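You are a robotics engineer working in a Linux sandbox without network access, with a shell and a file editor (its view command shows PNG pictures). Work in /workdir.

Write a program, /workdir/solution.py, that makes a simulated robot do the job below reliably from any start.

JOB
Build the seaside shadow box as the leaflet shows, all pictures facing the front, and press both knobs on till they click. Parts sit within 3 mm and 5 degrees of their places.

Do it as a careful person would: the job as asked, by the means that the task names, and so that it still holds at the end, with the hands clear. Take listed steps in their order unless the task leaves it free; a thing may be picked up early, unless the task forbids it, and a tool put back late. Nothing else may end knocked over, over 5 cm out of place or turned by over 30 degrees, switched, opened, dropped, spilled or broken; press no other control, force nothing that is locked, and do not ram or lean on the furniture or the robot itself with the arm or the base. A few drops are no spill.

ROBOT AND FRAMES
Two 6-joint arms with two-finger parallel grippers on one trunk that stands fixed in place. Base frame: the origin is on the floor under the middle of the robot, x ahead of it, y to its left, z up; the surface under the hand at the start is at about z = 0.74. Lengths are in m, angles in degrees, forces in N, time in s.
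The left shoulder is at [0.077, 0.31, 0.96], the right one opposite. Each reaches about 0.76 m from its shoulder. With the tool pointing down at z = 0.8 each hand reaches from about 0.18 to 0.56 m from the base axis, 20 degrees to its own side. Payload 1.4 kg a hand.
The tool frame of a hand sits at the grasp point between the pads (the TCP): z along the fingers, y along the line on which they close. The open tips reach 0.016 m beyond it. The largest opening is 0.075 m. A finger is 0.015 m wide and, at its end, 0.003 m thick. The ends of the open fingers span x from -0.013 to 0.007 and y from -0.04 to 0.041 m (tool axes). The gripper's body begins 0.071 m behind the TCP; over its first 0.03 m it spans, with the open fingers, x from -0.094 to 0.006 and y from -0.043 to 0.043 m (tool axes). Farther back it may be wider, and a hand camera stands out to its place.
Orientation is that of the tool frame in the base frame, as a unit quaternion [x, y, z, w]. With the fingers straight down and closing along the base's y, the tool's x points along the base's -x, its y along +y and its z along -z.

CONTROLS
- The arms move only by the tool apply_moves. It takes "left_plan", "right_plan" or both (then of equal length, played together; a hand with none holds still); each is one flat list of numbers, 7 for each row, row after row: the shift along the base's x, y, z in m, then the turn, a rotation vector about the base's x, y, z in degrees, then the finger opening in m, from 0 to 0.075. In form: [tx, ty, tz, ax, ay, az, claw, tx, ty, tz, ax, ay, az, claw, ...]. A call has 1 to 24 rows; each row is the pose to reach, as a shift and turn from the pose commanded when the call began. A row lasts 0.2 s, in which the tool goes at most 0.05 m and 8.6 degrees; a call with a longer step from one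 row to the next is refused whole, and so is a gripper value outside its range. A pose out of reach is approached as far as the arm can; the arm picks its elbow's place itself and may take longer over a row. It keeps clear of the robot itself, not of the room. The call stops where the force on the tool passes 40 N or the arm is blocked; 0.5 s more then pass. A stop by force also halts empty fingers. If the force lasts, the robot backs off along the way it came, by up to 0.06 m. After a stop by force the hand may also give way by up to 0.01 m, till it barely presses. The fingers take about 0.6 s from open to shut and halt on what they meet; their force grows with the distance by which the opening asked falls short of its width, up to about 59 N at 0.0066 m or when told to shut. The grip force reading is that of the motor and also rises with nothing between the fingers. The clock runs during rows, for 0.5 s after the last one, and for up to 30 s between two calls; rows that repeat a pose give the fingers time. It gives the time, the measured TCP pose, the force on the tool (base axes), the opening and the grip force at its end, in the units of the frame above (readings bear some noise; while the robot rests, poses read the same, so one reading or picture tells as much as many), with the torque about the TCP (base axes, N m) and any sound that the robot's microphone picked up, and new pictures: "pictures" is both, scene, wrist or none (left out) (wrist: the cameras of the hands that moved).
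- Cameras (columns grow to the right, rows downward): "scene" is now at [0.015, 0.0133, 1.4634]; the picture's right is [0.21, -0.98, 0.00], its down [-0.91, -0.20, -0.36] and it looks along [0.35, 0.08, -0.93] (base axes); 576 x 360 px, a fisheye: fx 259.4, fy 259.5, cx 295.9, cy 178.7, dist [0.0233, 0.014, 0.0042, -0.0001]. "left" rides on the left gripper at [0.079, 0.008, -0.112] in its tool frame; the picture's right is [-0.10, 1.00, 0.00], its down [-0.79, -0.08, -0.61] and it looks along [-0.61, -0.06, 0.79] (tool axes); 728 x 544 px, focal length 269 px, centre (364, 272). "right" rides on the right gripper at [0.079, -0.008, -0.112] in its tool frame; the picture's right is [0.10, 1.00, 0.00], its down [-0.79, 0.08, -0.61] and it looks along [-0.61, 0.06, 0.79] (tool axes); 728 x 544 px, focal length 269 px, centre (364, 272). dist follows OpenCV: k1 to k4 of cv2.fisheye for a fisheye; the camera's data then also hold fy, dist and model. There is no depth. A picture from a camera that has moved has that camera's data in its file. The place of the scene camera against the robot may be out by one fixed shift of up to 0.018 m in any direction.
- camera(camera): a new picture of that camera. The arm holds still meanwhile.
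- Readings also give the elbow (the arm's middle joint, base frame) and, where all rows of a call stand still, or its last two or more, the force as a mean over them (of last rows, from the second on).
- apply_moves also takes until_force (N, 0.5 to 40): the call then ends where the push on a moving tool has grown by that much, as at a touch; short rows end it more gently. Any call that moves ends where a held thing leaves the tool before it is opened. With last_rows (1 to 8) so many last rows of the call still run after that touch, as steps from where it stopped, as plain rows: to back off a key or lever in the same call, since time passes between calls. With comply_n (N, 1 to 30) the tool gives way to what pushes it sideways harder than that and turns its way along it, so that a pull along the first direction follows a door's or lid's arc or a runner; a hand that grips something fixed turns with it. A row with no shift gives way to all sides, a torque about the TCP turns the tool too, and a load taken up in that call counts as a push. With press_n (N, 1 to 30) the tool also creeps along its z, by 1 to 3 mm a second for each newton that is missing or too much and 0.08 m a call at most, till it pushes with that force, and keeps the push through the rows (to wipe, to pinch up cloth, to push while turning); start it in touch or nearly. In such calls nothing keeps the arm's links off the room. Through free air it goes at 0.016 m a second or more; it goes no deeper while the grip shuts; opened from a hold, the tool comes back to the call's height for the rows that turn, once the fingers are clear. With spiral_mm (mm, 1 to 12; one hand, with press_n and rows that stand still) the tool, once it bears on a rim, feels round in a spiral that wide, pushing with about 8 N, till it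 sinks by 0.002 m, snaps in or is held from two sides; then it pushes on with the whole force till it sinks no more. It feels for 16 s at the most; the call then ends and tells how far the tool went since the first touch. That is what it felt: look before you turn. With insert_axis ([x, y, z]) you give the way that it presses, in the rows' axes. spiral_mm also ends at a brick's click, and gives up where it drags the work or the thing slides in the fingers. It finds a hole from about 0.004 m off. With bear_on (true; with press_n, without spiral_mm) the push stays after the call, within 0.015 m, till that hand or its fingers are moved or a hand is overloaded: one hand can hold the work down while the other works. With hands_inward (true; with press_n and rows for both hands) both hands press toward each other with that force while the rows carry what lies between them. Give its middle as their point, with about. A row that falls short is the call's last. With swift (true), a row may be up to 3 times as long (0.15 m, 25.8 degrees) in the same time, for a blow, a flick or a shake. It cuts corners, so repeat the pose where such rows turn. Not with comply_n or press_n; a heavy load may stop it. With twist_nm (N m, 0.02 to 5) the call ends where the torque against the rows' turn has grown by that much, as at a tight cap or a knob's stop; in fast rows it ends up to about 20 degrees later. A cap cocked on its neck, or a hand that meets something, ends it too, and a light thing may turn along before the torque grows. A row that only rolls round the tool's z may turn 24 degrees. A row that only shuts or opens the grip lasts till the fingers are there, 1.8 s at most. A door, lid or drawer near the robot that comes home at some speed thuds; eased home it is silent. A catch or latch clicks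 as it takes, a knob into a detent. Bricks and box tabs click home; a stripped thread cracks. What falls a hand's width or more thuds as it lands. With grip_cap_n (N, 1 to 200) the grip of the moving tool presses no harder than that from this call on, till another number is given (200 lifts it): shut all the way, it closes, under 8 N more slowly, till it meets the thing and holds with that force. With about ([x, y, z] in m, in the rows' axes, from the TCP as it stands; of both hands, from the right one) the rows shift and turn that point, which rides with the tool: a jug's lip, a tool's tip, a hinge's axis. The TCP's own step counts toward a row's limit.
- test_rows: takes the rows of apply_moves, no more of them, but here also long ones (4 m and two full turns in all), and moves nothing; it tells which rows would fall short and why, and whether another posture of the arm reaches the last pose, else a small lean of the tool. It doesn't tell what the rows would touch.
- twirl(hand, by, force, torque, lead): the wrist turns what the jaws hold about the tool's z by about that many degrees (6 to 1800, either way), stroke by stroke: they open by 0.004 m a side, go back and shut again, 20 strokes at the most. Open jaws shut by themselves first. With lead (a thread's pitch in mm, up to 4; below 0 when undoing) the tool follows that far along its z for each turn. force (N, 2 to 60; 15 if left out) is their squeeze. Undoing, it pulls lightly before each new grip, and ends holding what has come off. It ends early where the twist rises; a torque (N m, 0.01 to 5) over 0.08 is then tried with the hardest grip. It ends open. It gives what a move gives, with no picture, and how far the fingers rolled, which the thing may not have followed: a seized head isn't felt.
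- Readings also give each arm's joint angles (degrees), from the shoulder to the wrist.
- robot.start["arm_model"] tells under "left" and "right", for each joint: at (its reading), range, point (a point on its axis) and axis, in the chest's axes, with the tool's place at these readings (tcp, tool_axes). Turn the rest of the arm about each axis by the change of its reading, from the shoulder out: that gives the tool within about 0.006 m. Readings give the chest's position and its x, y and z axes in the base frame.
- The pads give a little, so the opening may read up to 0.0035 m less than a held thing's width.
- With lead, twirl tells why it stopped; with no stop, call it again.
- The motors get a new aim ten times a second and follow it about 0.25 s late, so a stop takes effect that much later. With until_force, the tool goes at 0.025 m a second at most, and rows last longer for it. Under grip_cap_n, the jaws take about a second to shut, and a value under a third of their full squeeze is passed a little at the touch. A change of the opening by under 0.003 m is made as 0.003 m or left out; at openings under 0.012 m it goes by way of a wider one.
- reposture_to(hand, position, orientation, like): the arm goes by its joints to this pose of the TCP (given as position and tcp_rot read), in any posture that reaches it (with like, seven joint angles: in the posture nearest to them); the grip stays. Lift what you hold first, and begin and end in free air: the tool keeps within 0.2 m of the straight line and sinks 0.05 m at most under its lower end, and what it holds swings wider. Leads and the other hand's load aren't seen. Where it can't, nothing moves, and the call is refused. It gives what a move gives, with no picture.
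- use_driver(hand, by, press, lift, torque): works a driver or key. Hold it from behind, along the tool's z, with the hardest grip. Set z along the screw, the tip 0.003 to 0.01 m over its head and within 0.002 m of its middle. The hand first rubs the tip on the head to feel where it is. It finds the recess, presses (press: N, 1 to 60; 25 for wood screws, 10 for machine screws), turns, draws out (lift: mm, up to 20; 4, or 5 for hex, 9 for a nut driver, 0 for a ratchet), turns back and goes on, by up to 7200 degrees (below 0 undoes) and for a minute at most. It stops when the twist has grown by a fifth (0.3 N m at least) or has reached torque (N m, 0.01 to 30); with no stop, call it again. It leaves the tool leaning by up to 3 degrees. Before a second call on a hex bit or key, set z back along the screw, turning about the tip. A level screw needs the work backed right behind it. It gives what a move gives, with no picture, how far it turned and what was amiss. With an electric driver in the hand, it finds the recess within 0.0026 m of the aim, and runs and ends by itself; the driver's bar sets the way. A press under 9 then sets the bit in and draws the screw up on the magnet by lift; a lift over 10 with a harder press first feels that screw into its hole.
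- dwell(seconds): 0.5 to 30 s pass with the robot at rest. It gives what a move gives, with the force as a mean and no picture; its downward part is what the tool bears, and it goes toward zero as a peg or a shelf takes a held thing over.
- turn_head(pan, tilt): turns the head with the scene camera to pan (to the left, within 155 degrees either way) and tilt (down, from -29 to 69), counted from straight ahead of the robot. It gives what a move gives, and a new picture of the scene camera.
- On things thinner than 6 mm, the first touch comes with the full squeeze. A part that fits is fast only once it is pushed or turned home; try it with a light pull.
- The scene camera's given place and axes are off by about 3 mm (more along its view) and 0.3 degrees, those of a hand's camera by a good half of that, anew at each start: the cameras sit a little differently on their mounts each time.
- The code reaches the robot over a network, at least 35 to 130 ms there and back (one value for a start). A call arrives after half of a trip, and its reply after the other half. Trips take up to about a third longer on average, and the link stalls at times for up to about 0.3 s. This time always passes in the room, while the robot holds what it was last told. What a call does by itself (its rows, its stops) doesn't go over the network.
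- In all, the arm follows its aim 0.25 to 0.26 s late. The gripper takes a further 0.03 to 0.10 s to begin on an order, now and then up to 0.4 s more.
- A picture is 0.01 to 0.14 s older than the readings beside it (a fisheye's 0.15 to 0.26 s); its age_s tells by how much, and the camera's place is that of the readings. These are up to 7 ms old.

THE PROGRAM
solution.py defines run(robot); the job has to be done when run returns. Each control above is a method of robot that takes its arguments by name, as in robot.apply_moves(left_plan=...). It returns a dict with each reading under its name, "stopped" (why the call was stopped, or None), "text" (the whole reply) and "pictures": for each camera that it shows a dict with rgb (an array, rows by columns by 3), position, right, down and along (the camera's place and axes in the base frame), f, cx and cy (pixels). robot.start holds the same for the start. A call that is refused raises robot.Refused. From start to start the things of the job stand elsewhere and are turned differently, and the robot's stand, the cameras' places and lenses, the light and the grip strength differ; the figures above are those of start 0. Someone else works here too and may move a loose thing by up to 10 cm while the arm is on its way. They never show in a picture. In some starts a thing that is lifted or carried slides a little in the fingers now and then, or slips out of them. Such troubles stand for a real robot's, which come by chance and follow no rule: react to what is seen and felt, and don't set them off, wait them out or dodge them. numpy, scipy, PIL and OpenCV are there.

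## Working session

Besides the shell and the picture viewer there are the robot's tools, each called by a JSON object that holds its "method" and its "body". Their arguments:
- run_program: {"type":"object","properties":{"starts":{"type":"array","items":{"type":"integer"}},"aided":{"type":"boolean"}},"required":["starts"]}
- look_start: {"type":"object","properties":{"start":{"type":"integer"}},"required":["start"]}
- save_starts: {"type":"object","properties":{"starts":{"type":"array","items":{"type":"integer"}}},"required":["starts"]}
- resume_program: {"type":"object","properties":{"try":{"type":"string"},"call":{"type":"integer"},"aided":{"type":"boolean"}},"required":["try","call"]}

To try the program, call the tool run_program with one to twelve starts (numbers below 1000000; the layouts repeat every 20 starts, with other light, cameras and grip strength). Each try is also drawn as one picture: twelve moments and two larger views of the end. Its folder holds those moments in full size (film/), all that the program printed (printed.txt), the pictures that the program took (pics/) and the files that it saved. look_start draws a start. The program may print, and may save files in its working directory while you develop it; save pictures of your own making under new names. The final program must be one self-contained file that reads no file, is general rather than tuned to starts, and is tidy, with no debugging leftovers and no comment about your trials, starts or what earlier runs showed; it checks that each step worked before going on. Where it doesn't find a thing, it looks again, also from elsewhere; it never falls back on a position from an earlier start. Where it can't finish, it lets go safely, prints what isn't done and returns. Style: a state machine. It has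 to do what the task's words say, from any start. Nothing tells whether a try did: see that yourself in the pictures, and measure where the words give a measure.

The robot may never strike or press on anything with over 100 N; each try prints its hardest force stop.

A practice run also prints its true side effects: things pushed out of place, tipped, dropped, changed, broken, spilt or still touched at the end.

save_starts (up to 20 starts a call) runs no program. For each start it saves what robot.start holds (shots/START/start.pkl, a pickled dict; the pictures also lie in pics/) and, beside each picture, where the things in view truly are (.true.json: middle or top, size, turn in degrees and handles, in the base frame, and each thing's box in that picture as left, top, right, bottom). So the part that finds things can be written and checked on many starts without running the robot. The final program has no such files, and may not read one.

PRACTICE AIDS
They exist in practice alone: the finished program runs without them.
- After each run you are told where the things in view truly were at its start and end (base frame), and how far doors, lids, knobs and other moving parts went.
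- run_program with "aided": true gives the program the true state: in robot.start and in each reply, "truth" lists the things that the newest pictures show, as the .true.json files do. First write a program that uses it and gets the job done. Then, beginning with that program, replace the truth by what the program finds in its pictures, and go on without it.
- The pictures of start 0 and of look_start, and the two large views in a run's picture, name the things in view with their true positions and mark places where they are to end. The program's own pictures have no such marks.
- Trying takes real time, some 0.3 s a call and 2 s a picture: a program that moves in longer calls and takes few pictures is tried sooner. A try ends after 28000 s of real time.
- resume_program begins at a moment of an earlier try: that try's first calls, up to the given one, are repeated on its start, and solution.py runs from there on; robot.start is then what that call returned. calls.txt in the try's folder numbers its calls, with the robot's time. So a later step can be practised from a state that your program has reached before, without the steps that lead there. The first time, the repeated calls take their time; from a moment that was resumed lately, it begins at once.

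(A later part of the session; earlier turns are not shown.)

{"method": "run_program", "body": {"starts": [29,31,33,36,37,38,19,21], "aided": true}}

```text
start 29: the program ran to its end; ended at 1308 s after 650 calls; force stops 0; side effects: none; picture: runs/026_start29/film.png
truly, at the start (base frame, m): shadow box frame middle [0.456, -0.013, 0.8], turned -132.0 degrees; surf cutout middle [0.33, 0.399, 0.76], turned -89.0 degrees; beach hut cutout middle [0.332, 0.252, 0.77], turned -89.0 degrees; boat cutout middle [0.387, 0.253, 0.778], turned -89.0 degrees; wave cutout middle [0.385, 0.4, 0.765], turned -89.0 degrees; pier cutout middle [0.445, 0.413, 0.778], turned -89.0 degrees; lighthouse cutout middle [0.447, 0.243, 0.791], turned -89.0 degrees; big wheel cutout middle [0.446, 0.323, 0.791], turned -89.0 degrees; striped side panel middle [0.52, 0.405, 0.792], turned -89.0 degrees; striped side panel middle [0.522, 0.273, 0.792], turned -89.0 degrees; sky panel middle [0.539, -0.291, 0.792], turned -92.0 degrees; clear pane middle [0.484, -0.289, 0.792], turned -92.0 degrees; top frame middle [0.351, -0.221, 0.761], turned -179.0 degrees; corner knob middle [0.313, -0.416, 0.756], turned 60.0 degrees; corner knob middle [0.48, -0.417, 0.756], turned 9.0 degrees; panel board middle [0.422, -0.316, 0.75], turned -92.0 degrees
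truly, at the end (base frame, m): shadow box frame middle [0.375, -0.012, 0.8], turned -127.0 degrees; surf cutout middle [0.347, 0.01, 0.766], turned -127.0 degrees; beach hut cutout middle [0.384, 0.027, 0.776], turned -127.0 degrees; boat cutout middle [0.339, -0.032, 0.784], turned -127.0 degrees; wave cutout middle [0.377, -0.013, 0.771], turned -127.0 degrees; pier cutout middle [0.41, 0.002, 0.784], turned -127.0 degrees; lighthouse cutout middle [0.363, -0.063, 0.797], turned -127.0 degrees; big wheel cutout middle [0.403, -0.038, 0.797], turned -127.0 degrees; striped side panel middle [0.326, -0.078, 0.798], turned 143.0 degrees; striped side panel middle [0.426, 0.053, 0.798], turned -37.0 degrees; sky panel middle [0.42, -0.046, 0.798], turned -127.0 degrees; clear pane middle [0.331, 0.022, 0.798], turned -127.0 degrees; top frame middle [0.376, -0.013, 0.858], turned -127.0 degrees; corner knob middle [0.313, -0.416, 0.756], turned 60.0 degrees; corner knob middle [0.399, 0.064, 0.86], turned -17.0 degrees; panel board middle [0.422, -0.316, 0.75], turned -92.0 degrees
Trouble: the front knob is not seen in its place.
Trouble: the fingers closed to 0.0 mm on the front knob.
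Trouble: the fingers have come down on something by the front knob.
Trouble: the fingers have come down on something by the front knob.
Trouble: the fingers have come down on something by the front knob.
Trouble: the fingers have come down on something by the front knob.
Not done: front knob, back knob.
left: 2 real 1968 s

start 31: the program ran to its end; ended at 1043 s after 561 calls; force stops 0; side effects: none; picture: runs/026_start31/film.png
truly, at the start (base frame, m): shadow box frame middle [0.479, -0.038, 0.8], turned -143.0 degrees; surf cutout middle [0.331, 0.301, 0.76], turned -86.0 degrees; beach hut cutout middle [0.342, 0.155, 0.77], turned -86.0 degrees; boat cutout middle [0.397, 0.159, 0.778], turned -86.0 degrees; wave cutout middle [0.386, 0.305, 0.765], turned -86.0 degrees; pier cutout middle [0.445, 0.323, 0.778], turned -86.0 degrees; lighthouse cutout middle [0.458, 0.153, 0.791], turned -86.0 degrees; big wheel cutout middle [0.452, 0.233, 0.791], turned -86.0 degrees; striped side panel middle [0.52, 0.32, 0.792], turned -86.0 degrees; striped side panel middle [0.53, 0.188, 0.792], turned -86.0 degrees; sky panel middle [0.55, -0.315, 0.792], turned -88.0 degrees; clear pane middle [0.495, -0.317, 0.792], turned -88.0 degrees; top frame middle [0.368, -0.277, 0.767], turned 148.0 degrees; corner knob middle [0.383, -0.443, 0.756], turned 168.0 degrees; corner knob middle [0.525, -0.453, 0.756], turned 142.0 degrees; cutout board middle [0.441, 0.247, 0.75], turned -86.0 degrees
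truly, at the end (base frame, m): shadow box frame middle [0.387, -0.03, 0.8], turned -142.0 degrees; surf cutout middle [0.365, -0.001, 0.766], turned -142.0 degrees; beach hut cutout middle [0.405, 0.005, 0.776], turned -142.0 degrees; boat cutout middle [0.347, -0.04, 0.784], turned -142.0 degrees; wave cutout middle [0.388, -0.031, 0.771], turned -142.0 degrees; pier cutout middle [0.424, -0.025, 0.784], turned -142.0 degrees; lighthouse cutout middle [0.362, -0.076, 0.797], turned -142.0 degrees; big wheel cutout middle [0.407, -0.062, 0.797], turned -142.0 degrees; striped side panel middle [0.323, -0.081, 0.798], turned -52.0 degrees; striped side panel middle [0.452, 0.02, 0.798], turned -52.0 degrees; sky panel middle [0.422, -0.075, 0.798], turned -142.0 degrees; clear pane middle [0.353, 0.014, 0.798], turned -142.0 degrees; top frame middle [0.388, -0.03, 0.858], turned -142.0 degrees; corner knob middle [0.417, 0.063, 0.859], turned -64.0 degrees; corner knob middle [0.357, -0.122, 0.859], turned -180.0 degrees; panel board middle [0.436, -0.349, 0.75], turned -88.0 degrees
The shadow box is built, and both knobs have clicked.
left: 0 real 1727 s

start 33: the program ran to its end; ended at 1121 s after 592 calls; force stops 0; side effects: none; picture: runs/026_start33/film.png
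truly, at the start (base frame, m): shadow box frame middle [0.45, 0.073, 0.8], turned -158.0 degrees; surf cutout middle [0.321, 0.386, 0.76], turned -87.0 degrees; beach hut cutout middle [0.328, 0.239, 0.77], turned -87.0 degrees; boat cutout middle [0.383, 0.242, 0.778], turned -87.0 degrees; wave cutout middle [0.376, 0.389, 0.765], turned -87.0 degrees; pier cutout middle [0.436, 0.404, 0.778], turned -87.0 degrees; lighthouse cutout middle [0.444, 0.235, 0.791], turned -87.0 degrees; big wheel cutout middle [0.44, 0.314, 0.791], turned -87.0 degrees; striped side panel middle [0.511, 0.399, 0.792], turned -87.0 degrees; striped side panel middle [0.517, 0.267, 0.792], turned -87.0 degrees; sky panel middle [0.517, -0.189, 0.792], turned -91.0 degrees; clear pane middle [0.462, -0.189, 0.792], turned -91.0 degrees; top frame middle [0.298, -0.149, 0.765], turned 84.0 degrees; corner knob middle [0.316, -0.322, 0.756], turned -91.0 degrees; corner knob middle [0.41, -0.307, 0.756], turned -78.0 degrees; cutout board middle [0.429, 0.329, 0.75], turned -87.0 degrees
truly, at the end (base frame, m): shadow box frame middle [0.324, 0.054, 0.8], turned -105.0 degrees; surf cutout middle [0.289, 0.064, 0.766], turned -105.0 degrees; beach hut cutout middle [0.317, 0.094, 0.776], turned -105.0 degrees; boat cutout middle [0.298, 0.022, 0.784], turned -104.0 degrees; wave cutout middle [0.325, 0.054, 0.771], turned -105.0 degrees; pier cutout middle [0.351, 0.081, 0.784], turned -105.0 degrees; lighthouse cutout middle [0.332, 0.003, 0.797], turned -104.0 degrees; big wheel cutout middle [0.359, 0.041, 0.797], turned -105.0 degrees; striped side panel middle [0.304, -0.025, 0.798], turned 165.0 degrees; striped side panel middle [0.345, 0.134, 0.798], turned 165.0 degrees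; sky panel middle [0.378, 0.041, 0.798], turned -105.0 degrees; clear pane middle [0.27, 0.068, 0.798], turned -105.0 degrees; top frame middle [0.325, 0.055, 0.858], turned 75.0 degrees; corner knob middle [0.357, -0.037, 0.859], turned -135.0 degrees; corner knob middle [0.291, 0.146, 0.859], turned 28.0 degrees; cutout board middle [0.429, 0.329, 0.75], turned -87.0 degrees
The shadow box is built, and both knobs have clicked.
left: 0 real 1753 s

start 36: the program ran to its end; ended at 1000 s after 544 calls; force stops 0; side effects: none; picture: runs/026_start36/film.png
truly, at the start (base frame, m): shadow box frame middle [0.494, -0.031, 0.8], turned -92.0 degrees; surf cutout middle [0.339, 0.338, 0.76], turned -94.0 degrees; beach hut cutout middle [0.328, 0.191, 0.77], turned -94.0 degrees; boat cutout middle [0.383, 0.187, 0.778], turned -94.0 degrees; wave cutout middle [0.393, 0.334, 0.765], turned -94.0 degrees; pier cutout middle [0.454, 0.342, 0.778], turned -94.0 degrees; lighthouse cutout middle [0.442, 0.173, 0.791], turned -94.0 degrees; big wheel cutout middle [0.448, 0.253, 0.791], turned -94.0 degrees; striped side panel middle [0.528, 0.328, 0.792], turned -94.0 degrees; striped side panel middle [0.519, 0.196, 0.792], turned -94.0 degrees; sky panel middle [0.531, -0.339, 0.792], turned -93.0 degrees; clear pane middle [0.476, -0.337, 0.792], turned -93.0 degrees; top frame middle [0.356, -0.332, 0.77], turned -93.0 degrees; corner knob middle [0.381, -0.448, 0.756], turned 53.0 degrees; corner knob middle [0.425, -0.452, 0.756], turned -111.0 degrees; cutout board middle [0.439, 0.268, 0.75], turned -94.0 degrees
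truly, at the end (base frame, m): shadow box frame middle [0.396, -0.021, 0.8], turned -92.0 degrees; surf cutout middle [0.36, -0.02, 0.766], turned -92.0 degrees; beach hut cutout middle [0.38, 0.015, 0.776], turned -92.0 degrees; boat cutout middle [0.378, -0.059, 0.784], turned -92.0 degrees; wave cutout middle [0.397, -0.021, 0.771], turned -92.0 degrees; pier cutout middle [0.416, 0.01, 0.784], turned -92.0 degrees; lighthouse cutout middle [0.415, -0.07, 0.797], turned -92.0 degrees; big wheel cutout middle [0.433, -0.027, 0.797], turned -92.0 degrees; striped side panel middle [0.394, -0.103, 0.798], turned 178.0 degrees; striped side panel middle [0.399, 0.061, 0.798], turned -2.0 degrees; sky panel middle [0.452, -0.023, 0.798], turned -92.0 degrees; clear pane middle [0.339, -0.019, 0.798], turned -92.0 degrees; top frame middle [0.396, -0.021, 0.858], turned 88.0 degrees; corner knob middle [0.448, -0.103, 0.859], turned 141.0 degrees; corner knob middle [0.344, 0.061, 0.859], turned 8.0 degrees; panel board middle [0.415, -0.364, 0.75], turned -93.0 degrees
Trouble: the right arm was stopped: stopped in row 4 (right hand): the held thing left the tool; the commanded pose is now the measured one.
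The shadow box is built, and both knobs have clicked.
left: 0 real 1669 s

start 37: the program ran to its end; ended at 1339 s after 686 calls; force stops 0; side effects: none; picture: runs/026_start37/film.png
truly, at the start (base frame, m): shadow box frame middle [0.458, -0.071, 0.8], turned -120.0 degrees; surf cutout middle [0.334, 0.277, 0.76], turned -96.0 degrees; beach hut cutout middle [0.319, 0.131, 0.77], turned -96.0 degrees; boat cutout middle [0.374, 0.125, 0.778], turned -96.0 degrees; wave cutout middle [0.389, 0.271, 0.765], turned -96.0 degrees; pier cutout middle [0.45, 0.278, 0.778], turned -96.0 degrees; lighthouse cutout middle [0.433, 0.109, 0.791], turned -96.0 degrees; big wheel cutout middle [0.441, 0.189, 0.791], turned -96.0 degrees; striped side panel middle [0.524, 0.262, 0.792], turned -96.0 degrees; striped side panel middle [0.51, 0.131, 0.792], turned -96.0 degrees; sky panel middle [0.528, -0.359, 0.792], turned -85.0 degrees; clear pane middle [0.473, -0.364, 0.792], turned -85.0 degrees; top frame middle [0.336, -0.359, 0.77], turned -120.0 degrees; corner knob middle [0.451, -0.494, 0.756], turned -152.0 degrees; corner knob middle [0.521, -0.501, 0.756], turned 177.0 degrees; panel board middle [0.415, -0.398, 0.75], turned -85.0 degrees
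truly, at the end (base frame, m): shadow box frame middle [0.35, -0.059, 0.8], turned -120.0 degrees; surf cutout middle [0.319, -0.041, 0.766], turned -120.0 degrees; beach hut cutout middle [0.354, -0.019, 0.776], turned -120.0 degrees; boat cutout middle [0.317, -0.083, 0.784], turned -120.0 degrees; wave cutout middle [0.351, -0.059, 0.771], turned -120.0 degrees; pier cutout middle [0.383, -0.041, 0.784], turned -120.0 degrees; lighthouse cutout middle [0.345, -0.111, 0.797], turned -121.0 degrees; big wheel cutout middle [0.381, -0.08, 0.797], turned -120.0 degrees; striped side panel middle [0.31, -0.131, 0.798], turned 150.0 degrees; striped side panel middle [0.392, 0.013, 0.798], turned -30.0 degrees; sky panel middle [0.399, -0.087, 0.798], turned -120.0 degrees; clear pane middle [0.301, -0.031, 0.798], turned -120.0 degrees; top frame middle [0.351, -0.058, 0.858], turned -120.0 degrees; corner knob middle [0.343, 0.038, 0.859], turned 88.0 degrees; corner knob middle [0.358, -0.156, 0.859], turned 26.0 degrees; panel board middle [0.416, -0.398, 0.75], turned -85.0 degrees
Trouble: the right arm was stopped: out of reach.
Trouble: the right arm was stopped: out of reach.
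Trouble: the right arm was stopped: out of reach.
Trouble: there is no clear way back for the hands.
Trouble: the big wheel is not seen in its place.
The shadow box is built, and both knobs have clicked.
left: 0 real 2030 s

start 38: the program ran to its end; ended at 1158 s after 601 calls; force stops 0; side effects: none; picture: runs/026_start38/film.png
truly, at the start (base frame, m): shadow box frame middle [0.37, -0.02, 0.8], turned -5.0 degrees; surf cutout middle [0.284, 0.354, 0.76], turned -94.0 degrees; beach hut cutout middle [0.273, 0.207, 0.77], turned -94.0 degrees; boat cutout middle [0.328, 0.203, 0.778], turned -94.0 degrees; wave cutout middle [0.339, 0.35, 0.765], turned -94.0 degrees; pier cutout middle [0.4, 0.358, 0.778], turned -94.0 degrees; lighthouse cutout middle [0.387, 0.188, 0.791], turned -94.0 degrees; big wheel cutout middle [0.393, 0.268, 0.791], turned -94.0 degrees; striped side panel middle [0.474, 0.343, 0.792], turned -94.0 degrees; striped side panel middle [0.464, 0.211, 0.792], turned -94.0 degrees; sky panel middle [0.491, -0.32, 0.792], turned -81.0 degrees; clear pane middle [0.437, -0.329, 0.792], turned -81.0 degrees; top frame middle [0.282, -0.322, 0.767], turned -167.0 degrees; corner knob middle [0.34, -0.473, 0.756], turned 116.0 degrees; corner knob middle [0.41, -0.478, 0.756], turned 69.0 degrees; panel board middle [0.382, -0.368, 0.75], turned -81.0 degrees
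truly, at the end (base frame, m): shadow box frame middle [0.338, -0.018, 0.8], turned 44.0 degrees; surf cutout middle [0.364, -0.043, 0.766], turned 44.0 degrees; beach hut cutout middle [0.324, -0.055, 0.776], turned 44.0 degrees; boat cutout middle [0.377, -0.003, 0.784], turned 44.0 degrees; wave cutout middle [0.338, -0.017, 0.771], turned 44.0 degrees; pier cutout middle [0.302, -0.026, 0.784], turned 44.0 degrees; lighthouse cutout middle [0.358, 0.031, 0.797], turned 44.0 degrees; big wheel cutout middle [0.315, 0.012, 0.797], turned 45.0 degrees; striped side panel middle [0.397, 0.04, 0.798], turned 134.0 degrees; striped side panel middle [0.279, -0.075, 0.798], turned -46.0 degrees; sky panel middle [0.299, 0.022, 0.798], turned 44.0 degrees; clear pane middle [0.377, -0.058, 0.798], turned 44.0 degrees; top frame middle [0.338, -0.017, 0.858], turned -136.0 degrees; corner knob middle [0.319, -0.113, 0.859], turned -169.0 degrees; corner knob middle [0.344, 0.062, 0.86], turned 160.0 degrees; panel board middle [0.382, -0.368, 0.75], turned -81.0 degrees
Trouble: the back knob is not seen in its place.
Trouble: the fingers closed to 4.8 mm on the back knob.
Trouble: the fingers closed to 5.1 mm on the back knob.
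Trouble: the fingers closed to 5.1 mm on the back knob.
Trouble: the fingers closed to 5.1 mm on the back knob.
Trouble: the fingers closed to 5.1 mm on the back knob.
Not done: back knob.
left: 1 real 1770 s

start 19: the program ran to its end; ended at 1536 s after 810 calls; force stops 0; side effects: sb knob1 on the floor; picture: runs/026_start19/film.png
truly, at the start (base frame, m): shadow box frame middle [0.584, 0.058, 0.8], turned -89.0 degrees; surf cutout middle [0.393, 0.392, 0.76], turned -90.0 degrees; beach hut cutout middle [0.392, 0.245, 0.77], turned -90.0 degrees; boat cutout middle [0.447, 0.245, 0.778], turned -90.0 degrees; wave cutout middle [0.448, 0.392, 0.765], turned -90.0 degrees; pier cutout middle [0.508, 0.405, 0.778], turned -90.0 degrees; lighthouse cutout middle [0.507, 0.235, 0.791], turned -90.0 degrees; big wheel cutout middle [0.508, 0.315, 0.791], turned -90.0 degrees; striped side panel middle [0.583, 0.396, 0.792], turned -90.0 degrees; striped side panel middle [0.582, 0.264, 0.792], turned -90.0 degrees; sky panel middle [0.575, -0.235, 0.792], turned -92.0 degrees; clear pane middle [0.52, -0.233, 0.792], turned -92.0 degrees; top frame middle [0.384, -0.154, 0.761], turned 173.0 degrees; corner knob middle [0.43, -0.354, 0.756], turned 103.0 degrees; corner knob middle [0.52, -0.37, 0.756], turned -56.0 degrees; panel board middle [0.459, -0.261, 0.75], turned -92.0 degrees
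truly, at the end (base frame, m): shadow box frame middle [0.367, 0.026, 0.8], turned -88.0 degrees; surf cutout middle [0.33, 0.025, 0.766], turned -88.0 degrees; beach hut cutout middle [0.349, 0.061, 0.776], turned -88.0 degrees; boat cutout middle [0.35, -0.013, 0.784], turned -88.0 degrees; wave cutout middle [0.367, 0.025, 0.771], turned -88.0 degrees; pier cutout middle [0.385, 0.058, 0.784], turned -88.0 degrees; lighthouse cutout middle [0.392, -0.022, 0.797], turned -88.0 degrees; big wheel cutout middle [0.407, 0.023, 0.797], turned -88.0 degrees; striped side panel middle [0.369, -0.057, 0.798], turned -178.0 degrees; sky panel middle [0.423, 0.027, 0.798], turned -88.0 degrees; clear pane middle [0.31, 0.024, 0.798], turned -89.0 degrees; top frame middle [0.367, 0.025, 0.858], turned -88.0 degrees; corner knob middle [0.408, -0.353, 0.756], turned 103.0 degrees; cutout board middle [0.461, 0.33, 0.75], turned -90.0 degrees; panel board middle [0.438, -0.261, 0.75], turned -93.0 degrees; red tape gun middle [0.499, -0.628, 0.769], turned 0.0 degrees
Trouble: the front knob is not seen in its place.
Trouble: the fingers closed to 5.0 mm on the front knob.
Trouble: the fingers closed to 5.0 mm on the front knob.
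Trouble: the fingers closed to 5.0 mm on the front knob.
Trouble: the fingers closed to 5.0 mm on the front knob.
Trouble: the fingers closed to 5.0 mm on the front knob.
Not done: front knob, back knob.
left: 2 real 2474 s

start 21: the program ran to its end; ended at 1081 s after 588 calls; force stops 0; side effects: none; picture: runs/026_start21/film.png
truly, at the start (base frame, m): shadow box frame middle [0.528, -0.14, 0.8], turned -23.0 degrees; surf cutout middle [0.389, 0.238, 0.76], turned -92.0 degrees; beach hut cutout middle [0.384, 0.092, 0.77], turned -92.0 degrees; boat cutout middle [0.439, 0.09, 0.778], turned -92.0 degrees; wave cutout middle [0.444, 0.237, 0.765], turned -92.0 degrees; pier cutout middle [0.504, 0.248, 0.778], turned -92.0 degrees; lighthouse cutout middle [0.499, 0.078, 0.791], turned -92.0 degrees; big wheel cutout middle [0.501, 0.158, 0.791], turned -92.0 degrees; striped side panel middle [0.579, 0.236, 0.792], turned -92.0 degrees; striped side panel middle [0.575, 0.105, 0.792], turned -92.0 degrees; sky panel middle [0.594, -0.396, 0.792], turned -83.0 degrees; clear pane middle [0.539, -0.402, 0.792], turned -83.0 degrees; top frame middle [0.409, -0.392, 0.769], turned -29.0 degrees; corner knob middle [0.411, -0.553, 0.756], turned -83.0 degrees; corner knob middle [0.46, -0.538, 0.756], turned 110.0 degrees; panel board middle [0.483, -0.439, 0.75], turned -83.0 degrees
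truly, at the end (base frame, m): shadow box frame middle [0.393, -0.05, 0.8], turned 0.0 degrees; surf cutout middle [0.394, -0.086, 0.766], turned 0.0 degrees; beach hut cutout middle [0.357, -0.067, 0.776], turned 0.0 degrees; boat cutout middle [0.432, -0.067, 0.784], turned 0.0 degrees; wave cutout middle [0.393, -0.049, 0.771], turned 1.0 degrees; pier cutout middle [0.361, -0.031, 0.784], turned 0.0 degrees; lighthouse cutout middle [0.442, -0.029, 0.797], turned 1.0 degrees; big wheel cutout middle [0.397, -0.013, 0.797], turned 0.0 degrees; striped side panel middle [0.476, -0.05, 0.798], turned -90.0 degrees; striped side panel middle [0.311, -0.05, 0.798], turned -90.0 degrees; sky panel middle [0.393, 0.006, 0.798], turned 0.0 degrees; clear pane middle [0.393, -0.107, 0.798], turned 0.0 degrees; top frame middle [0.394, -0.05, 0.858], turned 0.0 degrees; corner knob middle [0.313, -0.105, 0.859], turned 7.0 degrees; panel board middle [0.483, -0.439, 0.75], turned -83.0 degrees
The shadow box is built, and both knobs have clicked.
left: 0 real 1755 s
```

```bash
cd /workdir; cp -r src src_026; n=$(grep -n "STATE pick front knob" runs/026_start29/log.txt | head -1 | cut -d: -f1); sed -n "$n,+75p" runs/026_start29/log.txt | cut -c1-220
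```

```text
 524 1545 STATE pick front knob x0 lean-15 yaw150
 526 1553   reach right (0.480 -0.421 0.796) (-0.9 0.9 -2.0)(0.0 0.3 -0.1) q (-16 38 95 29 93 11) off (-0.2 0.0 -0.0 2.8 0.7 2.1) w42.2
 527 1555   look#136R panel board  500:0.96:0.96 d3.1 (4.1 -0.8 -1.7)(-0.1 -0.7 -0.1) err(2 -4 -1) y-0.5 t0/0 
 527 1555     spot front knob 144:1.00 d0.8 (-0.7 0.3 -0.2)(0.0 -0.0 0.0) err(2 -5 -1) y-9.0 t0/0 => 
 527 1555   settle 0 (-0.2 -2.5 -2.8)(-0.6 -0.0 -0.0) -> (-0.2 -2.5 -2.8)(-0.6 -0.0 -0.0)
 528 1557   glide (-1.4 -1.0 -1.5)(-0.2 -0.1 -0.0) w42.2 F(0.4 1.5 1.5) T(0.02 0.01 -0.03)
 529 1559   look#137R panel board  500:0.87:0.87 d1.3 (0.7 -0.2 -0.2)(0.1 -0.1 0.1) err(2 -4 -1) y-0.5 t0/0 
 529 1559     spot front knob 160:1.00 d0.8 (0.0 -0.2 -0.2)(0.0 -0.0 0.0) err(2 -5 -1) y-9.0 t0/0 => 
 530 1560   settle 1 (-0.8 -1.4 -3.7)(-0.2 -0.2 0.1) -> (-0.4 -0.6 0.2)(0.4 -0.5 0.1)
 531 1561   jaws 16.8 (-1.1 -0.4 1.1)(0.1 -0.1 -0.0) F(-0.0 0.3 0.3) T(-0.01 0.00 -0.02)
 532 1564   glide (-1.2 -0.9 0.5)(0.1 -0.1 -0.1) w16.8 F(0.6 0.4 -1.2) T(0.04 -0.05 0.00)
 532 1564 STATE carry front knob 
 534 1577   reach right (0.384 0.083 0.902) (-0.5 1.3 -1.3)(0.3 0.4 -0.1) q (51 51 47 64 90 -3) off (-0.1 -0.0 0.1 2.8 0.4 2.3) w16.8
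 535 1579   look#138R box  500:0.96:0.92 d3.5 (-1.7 -2.2 1.5)(-0.7 0.3 -0.2) err(3 -4 0) y0.1 t0/0 
 536 1581   look#139R box  500:0.95:0.94 d0.3 (-0.0 -0.0 -0.0)(-0.0 -0.0 0.0) err(3 -4 0) y0.1 t0/0 
 536 1581     spot front knob 93:1.00 d4.9 (4.2 -2.4 -3.7)(0.4 1.2 -0.2) err(5 -1 -4) y-8.8 t2/1 => (3.2 -3.8 22.4)(-0.5 1.5 0.1)
 536 1581 STATE insert front knob in hand (-2.4 0.0 3.5)(0.2 0.9 0.2) eyes 1
 537 1584   settle 1 (-4.7 1.7 1.3)(1.2 -1.1 -0.1) -> (1.1 -0.7 -0.0)(0.1 -0.2 0.1)
 538 1586   glide (-0.7 -0.4 -2.6)(-0.1 0.3 0.2) w16.8 F(1.1 1.9 0.9) T(-0.05 0.01 -0.06)
 539 1587   settle 1 (-0.8 -0.4 -3.6)(-0.1 0.3 0.2) -> (0.9 -0.2 1.8)(0.1 -0.2 -0.2)
 540 1589   look#140R box  500:0.84:0.92 d1.2 (-0.1 -0.5 -0.2)(-0.1 0.1 -0.0) err(3 -4 0) y0.1 t0/0 
 540 1589     spot front knob 92:1.00 d0.6 (-0.1 0.0 -0.1)(0.2 0.5 -0.2) err(5 -1 -5) y-8.9 t1/1 => (-0.4 0.1 12.9)(0.3 0.7 -0.0)
 546 1599   settle 6 (0.4 0.1 0.8)(0.1 -0.8 0.0) -> (-0.2 -0.1 1.9)(0.4 0.0 -0.8)
 547 1600    down (1.0 -0.7 10.5)(-0.5 -0.1 0.8) F(-0.3 0.7 1.1) T(-0.02 0.04 -0.01)
 548 1610    push (2, 0.6) (-2.6 1.6 5.3)(0.3 0.7 0.3) F(1.3 2.2 2.1) T(-0.05 0.00 -0.01)
 549 1620    push (2, 0.6) (-2.6 1.4 4.9)(0.2 0.6 0.1) F(0.1 0.2 4.4) T(0.02 -0.02 0.04)
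 550 1629    push (2, 1.3) (-2.3 1.0 5.0)(0.3 0.6 0.1) F(-1.5 -1.6 1.9) T(-0.01 0.03 -0.02)
 551 1640    push (3, 2.0) (-2.4 1.1 4.7)(0.3 0.3 0.0) F(-0.8 -1.2 3.7) T(-0.01 0.02 -0.02)
 553 1654    push (4, 2.4) (-2.2 1.4 4.6)(0.2 0.4 0.3) F(0.8 0.8 6.2) T(0.01 0.01 -0.01)
 554 1657    relax (-2.8 0.8 5.8)(0.3 0.6 0.1) F(-0.5 -0.9 0.1) T(0.00 -0.01 -0.04)
 554 1657   lowered (0, 0) h5.8
 555 1659   look#141R box  500:0.82:0.93 d2.5 (-0.4 -0.8 0.5)(-0.1 0.1 0.1) err(3 -3 0) y0.2 t0/0 
 555 1659     spot front knob 92:1.00 d1.1 (-0.5 0.2 0.2)(0.0 0.6 0.1) err(4 -1 -4) y-8.7 t1/1 => (-3.6 0.1 5.4)(0.3 1.3 0.1)
 556 1662   glide (-0.5 0.0 -0.1)(0.2 0.2 0.0) w16.8 F(-2.0 -1.6 -1.0) T(0.04 -0.03 0.00)
 557 1664   settle 1 (2.7 1.8 -1.3)(0.5 -1.1 -0.1) -> (-0.1 -0.6 -0.7)(-0.2 -0.5 -0.3)
 558 1665   look#142R box  500:0.91:0.94 d1.0 (0.1 -0.1 0.1)(-0.1 -0.0 -0.1) err(3 -3 0) y0.2 t0/0 
 558 1665     spot front knob 94:0.91 d0.5 (0.3 -0.2 -0.2)(-0.2 -0.0 -0.1) err(4 -1 -5) y-8.6 t0/2 => (0.7 -0.1 15.2)(0.2 0.3 0.2)
 559 1667   settle 1 (-0.6 -0.3 -1.5)(-0.1 -0.4 -0.2) -> (0.5 -0.1 0.8)(0.1 -0.6 -0.6)
 560 1669    down (-0.6 0.5 6.7)(0.0 0.3 0.6) F(2.0 3.7 0.7) T(-0.01 -0.01 -0.02)
 561 1677    push (2, 0.6) (-0.8 1.0 4.8)(0.1 0.2 0.0) F(3.0 3.7 5.1) T(0.00 0.00 0.00)
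 562 1686    push (2, 1.3) (-1.9 0.5 4.5)(0.2 0.5 -0.1) F(-0.1 -0.6 2.2) T(-0.01 -0.01 0.02)
 563 1688    down (-1.1 -0.4 4.8)(-0.1 -0.0 -0.9) F(1.5 2.9 2.9) T(-0.09 0.03 0.03)
 564 1692    push (3, 0.0) (-1.5 0.2 3.9)(0.1 0.1 -0.4) F(-2.5 -2.7 3.4) T(0.00 -0.07 -0.05)
 565 1695    relax (-1.7 -0.3 5.2)(-0.1 0.1 -0.6) F(-0.1 -0.6 0.0) T(-0.03 -0.01 -0.03)
 565 1695   lowered (0, 0) h5.2
 566 1696   look#143R box  500:0.93:0.93 d2.3 (-0.1 0.1 0.4)(-0.0 -0.0 0.0) err(3 -3 0) y0.2 t0/0 
 566 1696     spot front knob 92:1.00 d1.0 (-0.2 0.1 0.1)(0.2 0.1 0.1) err(4 -1 -5) y-9.3 t0/3 => (-1.6 -0.5 4.9)(0.2 0.2 -0.5)
 566 1696 STATE press front knob 
 567 1700    push (3,) (-2.2 0.1 3.7)(0.2 0.3 -0.5) F(-1.0 -0.9 3.9) T(0.03 0.01 -0.01)
 568 1705    push (8,) (-2.5 1.0 2.5)(0.4 0.5 -0.4) F(-2.0 -2.0 8.0) T(0.05 -0.02 -0.01)
 569 1708    push (13,) (-2.2 1.6 1.5)(0.5 0.5 -0.3) F(-0.8 -1.1 13.4) T(0.01 0.00 -0.01)
 570 1713    push (18,) (-3.1 1.9 0.0)(0.7 0.9 -0.3) F(-1.6 -1.9 17.2) T(0.10 0.01 -0.02)
 571 1717    push (22,) (-3.6 2.8 -1.0)(0.7 0.8 -0.3) F(-0.8 -0.3 22.1) T(0.06 0.01 -0.01)
 572 1721    push (26,) (-4.7 4.6 -3.3)(1.1 1.4 -0.2) F(-1.6 -2.0 24.7) T(0.10 0.00 -0.01)
 573 1730    push (1,) (-2.1 0.1 4.9)(0.4 0.4 -0.5) F(-0.2 -0.1 1.5) T(0.01 -0.02 0.04)
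 574 1732    relax (-2.8 0.3 5.9)(0.5 0.5 -0.5) F(-1.4 -1.6 -1.1) T(0.00 -0.01 0.02)
 574 1732 STATE release front knob 
 575 1735   jaws 41.8 (-0.1 0.1 1.2)(0.0 -0.1 -0.0) F(-1.4 -1.4 -0.8) T(0.03 -0.04 -0.02)
 576 1737   glide (-1.4 0.1 -6.0)(0.1 0.8 -0.0) w41.8 F(-0.2 -1.0 -0.7) T(0.04 -0.02 -0.01)
 576 1737 STATE inspect front knob 
 577 1738   look#144R box  500:0.92:0.93 d2.4 (-0.3 -0.5 0.7)(-0.2 -0.0 -0.1) err(3 -3 0) y0.1 t0/0 
 577 1738     spot front knob 126:0.00 d5.0 (0.0 0.0 0.0)(-0.0 -0.0 -0.0) err(7 13 1) y-76.9 t0/90 => (0.0 0.0 3.0)(0.0 0.0 0.0)
 578 1740   look#145R box  500:0.93:0.93 d0.3 (0.0 -0.0 0.1)(-0.0 -0.0 0.0) err(3 -3 0) y0.1 t0/0 
 578 1740     spot front knob 139:0.20 d12.1 (0.0 0.0 0.0)(0.0 -0.0 0.0) err(7 13 1) y-76.9 t0/90 => (0.0 0.0 3.0)(0.0 0.0 0.0)
 578 1740 TROUBLE the front knob is not seen in its place
 578 1740 STATE recover front knob 
 579 1741   jaws 28.1 (-1.1 0.2 -0.7)(-0.1 -0.1 -0.1) F(-0.4 -0.1 -0.0) T(-0.03 0.00 -0.01)
 580 1742   jaws 41.8 (0.4 0.2 -0.0)(0.1 -0.0 -0.1) F(-0.7 -0.8 -0.9) T(0.03 0.01 0.01)
 580 1742 STATE survey front knob 
 582 1751   reach right (0.186 -0.480 0.990) (-0.6 1.4 -4.5)(0.1 0.4 -0.2) q (-57 -4 105 76 89 -4) off (-0.1 0.1 0.1 2.9 0.6 2.1) w41.8
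 583 1756 STATE pick front knob x0 lean15 yaw-105
 587 1771   reach right (0.380 0.086 0.901) (-1.0 0.9 1.7)(0.1 0.2 0.1) q (62 52 51 72 104 -98) off (-0.1 0.1 0.1 2.9 0.6 2.1) w41.8
 588 1773   look#147R box  500:0.59:0.79 d4.5 (-2.2 -1.6 1.7)(-0.3 0.4 0.2) err(3 -3 0) y0.2 t0/0 BAD:left side panel 25:0.33,front knob 134:0.03
 588 1773   settle 0 (-0.5 1.1 4.2)(-0.5 0.1 0.3) -> (-0.5 1.1 4.2)(-0.5 0.1 0.3)
 589 1775   glide (2.6 -1.4 -8.3)(0.3 -0.6 0.3) w41.8 F(1.3 3.7 3.9) T(-0.07 0.07 -0.05)
 590 1780   seek box True (0.380 -0.013 0.740) -128 err(4 -4 -1) y-0.1 t0/0
```

```bash
cd /workdir && n=$(grep -n "STATE pick back knob" runs/026_start38/log.txt | head -1 | cut -d: -f1); sed -n "$n,+60p" runs/026_start38/log.txt | cut -c1-220; echo; n=$(grep -n "STATE pick front knob" runs/026_start19/log.txt | head -1 | cut -d: -f1); sed -n "$n,+60p" runs/026_start19/log.txt | cut -c1-220
```

```text
 483 1470 STATE pick back knob x-0 lean-15 yaw165
 485 1479   reach right (0.414 -0.477 0.796) (-0.4 0.6 -1.5)(0.0 0.2 -0.1) q (-26 36 100 34 87 -11) off (0.2 -0.3 0.3 -4.7 0.4 -0.3) w41.8
 486 1480   look#127R panel board  500:1.00:1.00 d3.3 (2.3 0.4 -0.1)(-0.1 -0.3 0.0) err(6 1 -1) y0.5 t0/0 
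 486 1480     spot back knob 148:1.00 d0.9 (-1.0 0.1 0.0)(-0.0 -0.0 -0.0) err(6 0 -1) y-69.0 t0/0 => 
 486 1480   settle 0 (-0.2 -1.1 -1.3)(-0.2 0.0 -0.1) -> (-0.2 -1.1 -1.3)(-0.2 0.0 -0.1)
 487 1481   glide (-0.6 0.4 -0.3)(0.2 0.0 -0.0) w41.8 F(1.7 -0.5 0.2) T(0.06 0.06 -0.01)
 488 1482   look#128R panel board  500:0.99:0.99 d1.1 (0.5 -0.2 -0.0)(-0.0 -0.1 0.0) err(6 1 -1) y0.5 t0/0 
 488 1482     spot back knob 163:1.00 d0.8 (-0.1 -0.1 0.1)(-0.0 -0.0 -0.0) err(6 0 -0) y-69.0 t0/0 => 
 489 1483   settle 1 (-0.8 0.1 -2.1)(0.1 -0.0 -0.0) -> (-0.2 -0.6 -0.6)(-0.0 -0.1 0.0)
 490 1486   jaws 16.7 (0.2 0.1 0.5)(0.0 0.1 -0.0) F(-1.5 0.9 1.0) T(0.00 -0.05 0.00)
 491 1489   glide (0.5 -0.4 1.1)(-0.0 0.1 -0.0) w16.7 F(-0.2 -0.2 -1.3) T(0.01 -0.01 0.01)
 491 1489 STATE carry back knob 
 493 1504   reach right (0.360 0.076 0.903) (-0.7 -0.4 -1.1)(0.4 -0.1 -0.1) q (50 49 52 69 88 -9) off (0.2 -0.3 0.4 -4.6 0.2 -0.2) w16.7
 494 1505   look#129R box  500:0.78:0.76 d3.8 (1.4 3.7 1.3)(0.6 -0.1 -0.1) err(5 2 1) y0.5 t0/0 
 495 1507   look#130R box  500:0.71:0.77 d0.3 (0.1 0.1 -0.0)(0.0 -0.0 -0.0) err(5 2 1) y0.5 t0/0 
 495 1507     spot back knob 99:1.00 d4.9 (3.5 -0.9 -5.0)(0.5 2.0 -0.1) err(7 7 -5) y-68.4 t3/1 => (2.5 -1.3 22.1)(-0.3 2.5 0.1)
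 495 1507 STATE insert back knob in hand (-2.5 0.0 5.9)(0.1 1.8 0.1) eyes 1
 496 1509   settle 1 (-2.8 0.6 1.6)(0.9 -2.4 -0.1) -> (1.0 -1.0 0.8)(0.4 -0.0 -0.1)
 497 1511   glide (0.6 -0.5 1.7)(-0.3 -0.2 -0.0) w16.7 F(-1.8 -1.7 -0.7) T(-0.05 0.01 -0.02)
 497 1511   settle 0 (0.6 -0.6 0.7)(-0.3 -0.2 -0.0) -> (0.6 -0.6 0.7)(-0.3 -0.2 -0.0)
 498 1512   look#131R box  500:0.76:0.79 d1.2 (0.3 -0.4 -0.1)(0.0 0.0 -0.1) err(5 2 1) y0.4 t0/0 
 498 1512     spot back knob 99:0.87 d0.6 (0.4 -0.1 -0.4)(0.1 -0.1 -0.4) err(7 6 -5) y-68.7 t0/2 => (0.4 2.2 14.3)(0.4 -0.0 -0.1)
 499 1514   settle 1 (0.2 -2.3 -0.6)(-0.4 -0.1 0.1) -> (0.2 -0.2 -0.3)(0.1 0.0 -0.7)
 500 1515    down (1.1 -0.3 8.3)(-0.0 0.3 0.6) F(-2.3 -3.1 -1.4) T(0.04 -0.04 -0.01)
 501 1525    push (2, 0.6) (-3.6 0.9 3.3)(0.4 1.1 0.2) F(-0.1 0.4 1.6) T(0.02 0.01 -0.01)
 502 1527    down (1.0 -0.2 3.5)(0.1 -0.0 -0.3) F(-0.6 -2.1 1.8) T(0.00 0.02 0.03)
 503 1530    push (3, 0.0) (-0.0 -1.0 3.3)(-0.1 0.2 -0.2) F(0.6 1.0 4.8) T(0.05 -0.08 0.00)
 504 1533    relax (0.5 -1.0 3.8)(0.0 0.0 -0.2) F(-0.5 -1.5 -1.1) T(0.05 -0.01 -0.04)
 504 1533   lowered (0, 0) h3.8
 505 1534   look#132R box  500:0.77:0.78 d2.6 (-0.1 0.4 0.2)(0.1 0.0 -0.0) err(5 2 1) y0.4 t0/0 
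 505 1535     spot back knob 99:0.98 d1.1 (-0.6 0.1 0.2)(-0.1 0.7 0.1) err(6 7 -5) y-68.7 t1/2 => (0.2 -0.5 4.0)(-0.3 0.6 -0.1)
 505 1535 STATE press back knob 
 506 1539    push (3,) (-0.7 -1.2 3.2)(-0.3 0.8 -0.1) F(-0.0 0.1 3.7) T(0.05 -0.02 -0.01)
 507 1544    push (8,) (-1.1 -1.3 2.6)(-0.4 0.9 -0.0) F(-2.1 -2.1 7.7) T(0.12 -0.08 -0.01)
 508 1548    push (13,) (-1.7 -0.8 1.8)(-0.3 1.3 -0.0) F(0.3 0.4 14.5) T(0.16 -0.14 0.04)
 509 1552    push (18,) (-2.1 -0.3 1.3)(-0.2 1.4 -0.0) F(-1.0 -1.0 18.1) T(0.26 -0.19 0.03)
 510 1557    push (22,) (-3.7 -0.2 0.1)(-0.1 1.7 0.0) F(-0.6 -0.8 22.0) T(0.28 -0.19 0.00)
 511 1561    push (26,) (-5.4 0.9 -1.9)(0.1 2.2 -0.0) F(-0.7 -0.8 25.8) T(0.29 -0.25 0.01)
 512 1569    push (1,) (-2.5 -0.3 3.7)(0.1 1.0 -0.2) F(-2.5 -2.8 -0.2) T(0.03 0.00 0.00)
 513 1570    relax (-2.0 -0.8 6.1)(0.2 0.9 -0.2) F(-2.9 -2.1 0.0) T(0.02 -0.01 -0.02)
 513 1570 STATE release back knob 
 514 1572   jaws 41.8 (-0.5 -0.3 -0.0)(0.2 -0.1 -0.0) F(0.3 0.1 0.0) T(0.01 -0.01 -0.04)
 515 1574   glide (1.1 0.5 0.2)(-0.2 -0.2 0.1) w41.8 F(-0.7 0.1 -2.0) T(0.00 0.00 0.02)
 515 1574 STATE inspect back knob 
 516 1575   look#133R box  460:0.77:0.82 d2.4 (0.7 0.2 0.4)(0.0 -0.1 -0.1) err(5 2 1) y0.3 t0/0 
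 516 1575     spot back knob 140:0.07 d5.1 (0.0 0.0 0.0)(0.0 -0.0 0.0) err(15 20 2) y-84.7 t0/90 => (0.0 -0.0 3.0)(0.0 0.0 0.0)
 517 1576   look#134R box  460:0.81:0.83 d0.3 (-0.0 0.0 0.1)(0.0 0.0 -0.0) err(5 2 1) y0.3 t0/0 
 517 1576     spot back knob 122:0.11 d12.2 (0.0 0.0 0.0)(0.0 -0.0 -0.0) err(15 20 2) y-84.7 t0/90 => (0.0 -0.0 3.0)(0.0 0.0 0.0)
 517 1576 TROUBLE the back knob is not seen in its place
 517 1576 STATE recover back knob 
 518 1578   jaws 28.2 (-1.4 1.2 -3.3)(-0.2 -0.8 0.0) F(0.0 -0.0 -0.1) T(-0.01 0.00 0.02)
 519 1579   jaws 41.8 (0.3 -0.7 0.1)(-0.0 -0.0 0.0) F(0.2 0.4 -1.1) T(0.03 -0.01 0.00)
 519 1579 STATE survey back knob 
 521 1587   reach right (0.186 -0.480 0.990) (-3.1 1.1 -2.8)(-0.1 0.4 0.4) q (-54 1 102 82 89 2) off (0.2 -0.2 0.4 -4.5 0.4 -0.3) w41.8
 522 1591 STATE pick back knob x0 lean-15 yaw150
 524 1601   reach right (0.360 0.078 0.902) (-0.8 -0.7 -1.2)(0.0 0.2 -0.1) q (50 49 53 68 91 6) off (0.2 -0.2 0.4 -4.5 0.5 -0.3) w41.8
 525 1602   look#136R box  471:0.90:0.84 d4.3 (-0.0 1.6 1.3)(0.5 0.1 0.3) err(5 3 1) y0.2 t0/0 BAD:back knob 87:0.29
 525 1602   settle 0 (-0.8 -0.5 -0.0)(0.4 0.3 0.1) -> (-0.8 -0.5 -0.0)(0.4 0.3 0.1)
 526 1604   glide (-0.2 -0.1 -0.2)(0.1 0.0 -0.1) w41.8 F(-0.2 0.7 0.7) T(-0.04 -0.02 -0.01)
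 527 1605   look#137R box  500:0.93:0.81 d1.2 (-0.2 -0.7 -0.4)(-0.0 0.0 -0.1) err(5 3 1) y0.2 t0/0 BAD:back knob 163:0.09
 528 1606   settle 1 (-0.3 -1.2 -2.8)(-0.0 0.1 -0.3) -> (1.4 -0.3 0.6)(0.2 -0.6 0.1)

 673 2018 STATE pick front knob x0 lean-15 yaw180
 675 2028   reach right (0.494 -0.375 0.796) (-1.9 -0.3 -2.1)(-0.2 0.3 -0.1) q (-9 45 84 38 87 -9) off (0.2 -0.1 0.2 -2.8 1.1 1.5) w42.2
 676 2029   look#157R panel board  500:0.98:0.98 d4.1 (1.9 -0.9 -1.4)(-0.4 -0.7 0.1) err(-0 -3 -0) y0.1 t0/0 
 676 2029     spot front knob 144:1.00 d0.6 (-0.2 0.5 0.0)(-0.0 -0.0 -0.0) err(-1 -4 -0) y56.0 t0/0 => 
 676 2029   settle 0 (-2.7 -1.2 -2.6)(-0.9 0.7 -0.1) -> (-2.7 -1.2 -2.6)(-0.9 0.7 -0.1)
 677 2031   glide (-0.7 0.6 -1.5)(-0.1 0.1 -0.0) w42.2 F(-0.8 -0.1 1.1) T(0.03 0.01 -0.04)
 678 2032   look#158R panel board  500:0.91:0.91 d1.6 (0.0 -0.1 -0.2)(0.0 -0.1 0.0) err(-0 -3 -1) y0.1 t0/0 
 678 2032     spot front knob 160:1.00 d0.7 (-0.2 0.0 0.1)(-0.0 -0.0 -0.0) err(-1 -4 -0) y56.0 t0/0 => 
 679 2033   settle 1 (-0.8 0.6 -3.3)(-0.2 0.1 -0.1) -> (-0.7 0.1 -0.9)(-0.5 -0.0 0.0)
 680 2035   jaws 16.2 (0.3 0.2 0.5)(0.1 0.1 -0.0) F(-2.4 0.4 1.0) T(0.01 0.02 0.00)
 681 2038   glide (0.5 0.3 1.1)(0.1 0.1 0.0) w16.2 F(-0.2 -0.1 -1.6) T(-0.01 -0.01 -0.03)
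 681 2038 STATE carry front knob 
 681 2038   reach right (0.309 0.100 0.902) NO WAY
 683 2052   reach left (0.186 0.480 0.990) (0.1 0.3 -2.5)(-0.5 0.3 -0.1) q (-55 -1 103 79 89 3) off (0.5 -0.0 0.4 -1.1 1.5 -3.3) w32.3
 685 2066   reach right (0.309 0.100 0.902) (0.6 -1.7 -0.1)(0.5 -0.1 -0.1) q (57 46 58 64 88 -6) off (0.2 -0.1 0.2 -2.9 0.8 1.7) w16.2
 686 2067   look#159R box  500:0.84:0.74 d3.4 (-1.4 -0.9 2.8)(-0.4 0.6 -0.0) err(1 -3 -1) y-0.5 t0/0 BAD:lighthouse 421:0.15,big wheel 500:0.28
 687 2068   look#160R box  500:0.86:0.75 d0.3 (0.0 -0.1 0.1)(-0.0 0.0 0.0) err(1 -3 -1) y-0.5 t0/0 BAD:lighthouse 422:0.15,big wheel 500:0.27
 687 2069     spot front knob 92:0.93 d4.7 (4.0 0.2 -4.3)(0.7 0.3 -0.5) err(2 -0 -6) y55.2 t1/1 => (3.3 0.7 19.0)(-0.5 0.8 -0.4)
 687 2069 STATE insert front knob in hand (-2.2 0.0 5.5)(-0.4 0.1 0.5) eyes 1
 688 2071   settle 1 (-3.3 -0.7 4.7)(0.5 -0.8 0.4) -> (0.5 -1.4 0.2)(-0.0 -0.0 0.1)
 689 2073   glide (-0.4 -0.6 0.2)(0.1 0.1 -0.3) w16.2 F(0.2 0.4 1.7) T(-0.01 -0.02 -0.06)
 689 2073   settle 0 (-0.5 -0.6 -0.8)(0.1 0.1 -0.3) -> (-0.5 -0.6 -0.8)(0.1 0.1 -0.3)
 690 2074   look#161R box  500:0.86:0.74 d0.9 (0.6 0.2 -0.2)(-0.2 -0.1 -0.1) err(1 -3 -1) y-0.5 t0/0 BAD:lighthouse 486:0.12,big wheel 500:0.23
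 690 2074     spot front knob 92:0.93 d0.6 (-0.1 -0.0 -0.1)(-0.1 0.6 -0.4) err(2 -0 -5) y55.5 t1/1 => (0.2 0.5 15.2)(-0.4 0.5 0.0)
 690 2074   settle 0 (-0.2 -0.5 -1.5)(0.4 -0.5 -0.0) -> (-0.2 -0.5 -1.5)(0.4 -0.5 -0.0)
 691 2077    down (-0.1 0.7 6.1)(-0.4 -0.0 0.5) F(2.3 4.0 -0.3) T(-0.02 -0.01 -0.03)
 692 2088    push (2, 0.6) (-2.8 1.5 5.0)(0.1 0.6 0.2) F(0.3 0.9 3.2) T(0.07 -0.02 -0.01)
 693 2100    push (2, 1.3) (-2.6 1.7 5.0)(0.2 0.5 0.1) F(-0.6 -0.8 4.0) T(0.05 0.01 -0.01)
 694 2112    push (3, 2.0) (-2.7 1.4 4.8)(0.0 0.5 0.2) F(-0.3 -0.6 4.7) T(0.03 -0.02 0.00)
 695 2125    push (4, 2.4) (-2.8 1.2 4.7)(0.1 0.6 0.2) F(0.0 0.5 6.1) T(0.05 -0.04 0.01)
 696 2129    relax (-3.0 1.4 5.5)(0.2 0.5 0.2) F(-0.2 -1.1 -0.9) T(0.00 -0.05 -0.02)
 696 2129   lowered (0, 0) h5.5
 697 2130   look#162R box  500:0.85:0.75 d1.9 (-0.6 -0.9 0.2)(-0.1 -0.0 0.0) err(0 -2 -1) y-0.6 t0/0 BAD:lighthouse 500:0.09,big wheel 500:0.24
 697 2130     spot front knob 90:0.96 d1.1 (-0.4 -0.1 0.2)(-0.6 0.3 -0.0) err(2 -1 -6) y55.6 t1/2 => (-3.7 -0.7 5.1)(-0.5 0.9 0.2)
 698 2132   glide (0.8 -0.2 2.6)(-0.1 -0.1 0.1) w16.2 F(0.3 -0.4 -1.0) T(0.02 -0.04 0.03)
 701 2137   settle 3 (4.5 0.4 1.5)(0.4 -1.1 -0.0) -> (-0.3 -0.9 -0.8)(0.1 -0.1 -0.0)
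 702 2138   look#163R box  500:0.88:0.75 d1.2 (0.4 0.5 0.5)(0.0 0.0 -0.1) err(0 -3 -1) y-0.6 t0/0 BAD:lighthouse 461:0.11,big wheel 500:0.26
 702 2138     spot front knob 94:0.93 d0.5 (-0.0 -0.0 0.0)(-0.0 0.1 -0.4) err(2 -0 -6) y55.1 t0/2 => (0.2 0.3 15.0)(-0.1 0.3 -0.3)
 702 2138   settle 0 (-0.2 -0.3 -1.3)(0.1 -0.3 0.3) -> (-0.2 -0.3 -1.3)(0.1 -0.3 0.3)
 703 2140    down (1.2 0.4 9.1)(-0.2 -0.1 -0.1) F(-0.2 0.3 0.0) T(-0.07 0.00 -0.03)
 704 2151    push (2, 0.6) (-3.3 0.9 5.1)(0.1 0.9 0.2) F(1.5 3.0 4.3) T(0.03 0.01 -0.01)
 705 2162    push (2, 0.6) (-3.0 1.9 5.3)(0.1 0.6 0.2) F(1.7 2.8 5.8) T(-0.01 0.02 0.02)
 706 2173    push (2, 1.3) (-1.8 1.0 5.3)(0.1 0.5 0.1) F(1.6 2.6 5.2) T(0.02 0.02 0.01)
 707 2184    push (3, 2.0) (-1.9 0.4 5.1)(0.2 0.5 0.1) F(-1.1 -1.1 4.6) T(0.00 0.04 0.03)
 708 2196    push (4, 2.4) (-2.0 0.9 5.0)(0.1 0.4 0.1) F(-1.1 -1.5 5.0) T(0.07 0.01 0.00)
 709 2199    relax (-1.6 0.9 5.8)(0.3 0.2 0.0) F(-0.2 0.0 0.2) T(0.01 -0.05 -0.03)
 709 2199   lowered (0, 0) h5.8
 710 2200   look#164R box  500:0.84:0.74 d2.0 (-0.8 -0.6 -0.0)(-0.1 0.1 0.0) err(-1 -3 -1) y-0.7 t0/0 BAD:lighthouse 500:0.08,big wheel 500:0.24
 710 2200     spot front knob 92:0.96 d1.0 (-0.2 -0.1 0.2)(-0.3 -0.3 -0.1) err(1 -0 -5) y55.4 t0/3 => (-2.0 -0.6 5.1)(-0.2 -0.0 0.1)
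 710 2200 STATE press front knob 
 711 2206    push (3,) (-2.6 -0.3 4.8)(-0.2 0.1 0.1) F(-0.8 -1.0 4.2) T(0.02 -0.04 0.02)
 712 2210    push (8,) (-2.8 -0.1 4.1)(-0.3 0.3 0.2) F(0.1 -0.3 9.4) T(0.10 -0.02 0.04)
 713 2214    push (13,) (-3.4 0.2 3.4)(-0.3 0.4 0.2) F(-0.5 -0.9 13.6) T(0.20 -0.12 0.01)
 714 2218    push (18,) (-4.0 0.1 2.7)(-0.2 0.8 0.3) F(-0.2 -0.7 18.3) T(0.18 -0.12 -0.02)
 715 2223    push (22,) (-5.1 0.3 1.9)(-0.4 1.0 0.3) F(-0.8 -1.5 21.8) T(0.28 -0.16 0.01)
 716 2227    push (26,) (-6.8 0.5 -0.6)(-0.4 1.2 0.3) F(-0.6 -1.1 25.7) T(0.32 -0.19 0.02)
 717 2236    push (1,) (-2.4 0.6 5.2)(-0.0 -0.1 0.1) F(-1.9 -2.9 0.2) T(0.01 0.00 -0.06)
 718 2239    relax (-2.8 0.8 5.6)(0.0 0.0 0.2) F(-2.1 -1.7 -0.8) T(-0.01 -0.03 0.02)
 718 2239 STATE release front knob 
 719 2241    TEXT ['heard: thud, thud']
 719 2241   jaws 42.2 (-0.4 0.2 -0.2)(0.2 -0.1 -0.0) F(0.5 -0.1 -0.1) T(0.02 0.04 0.00)
```

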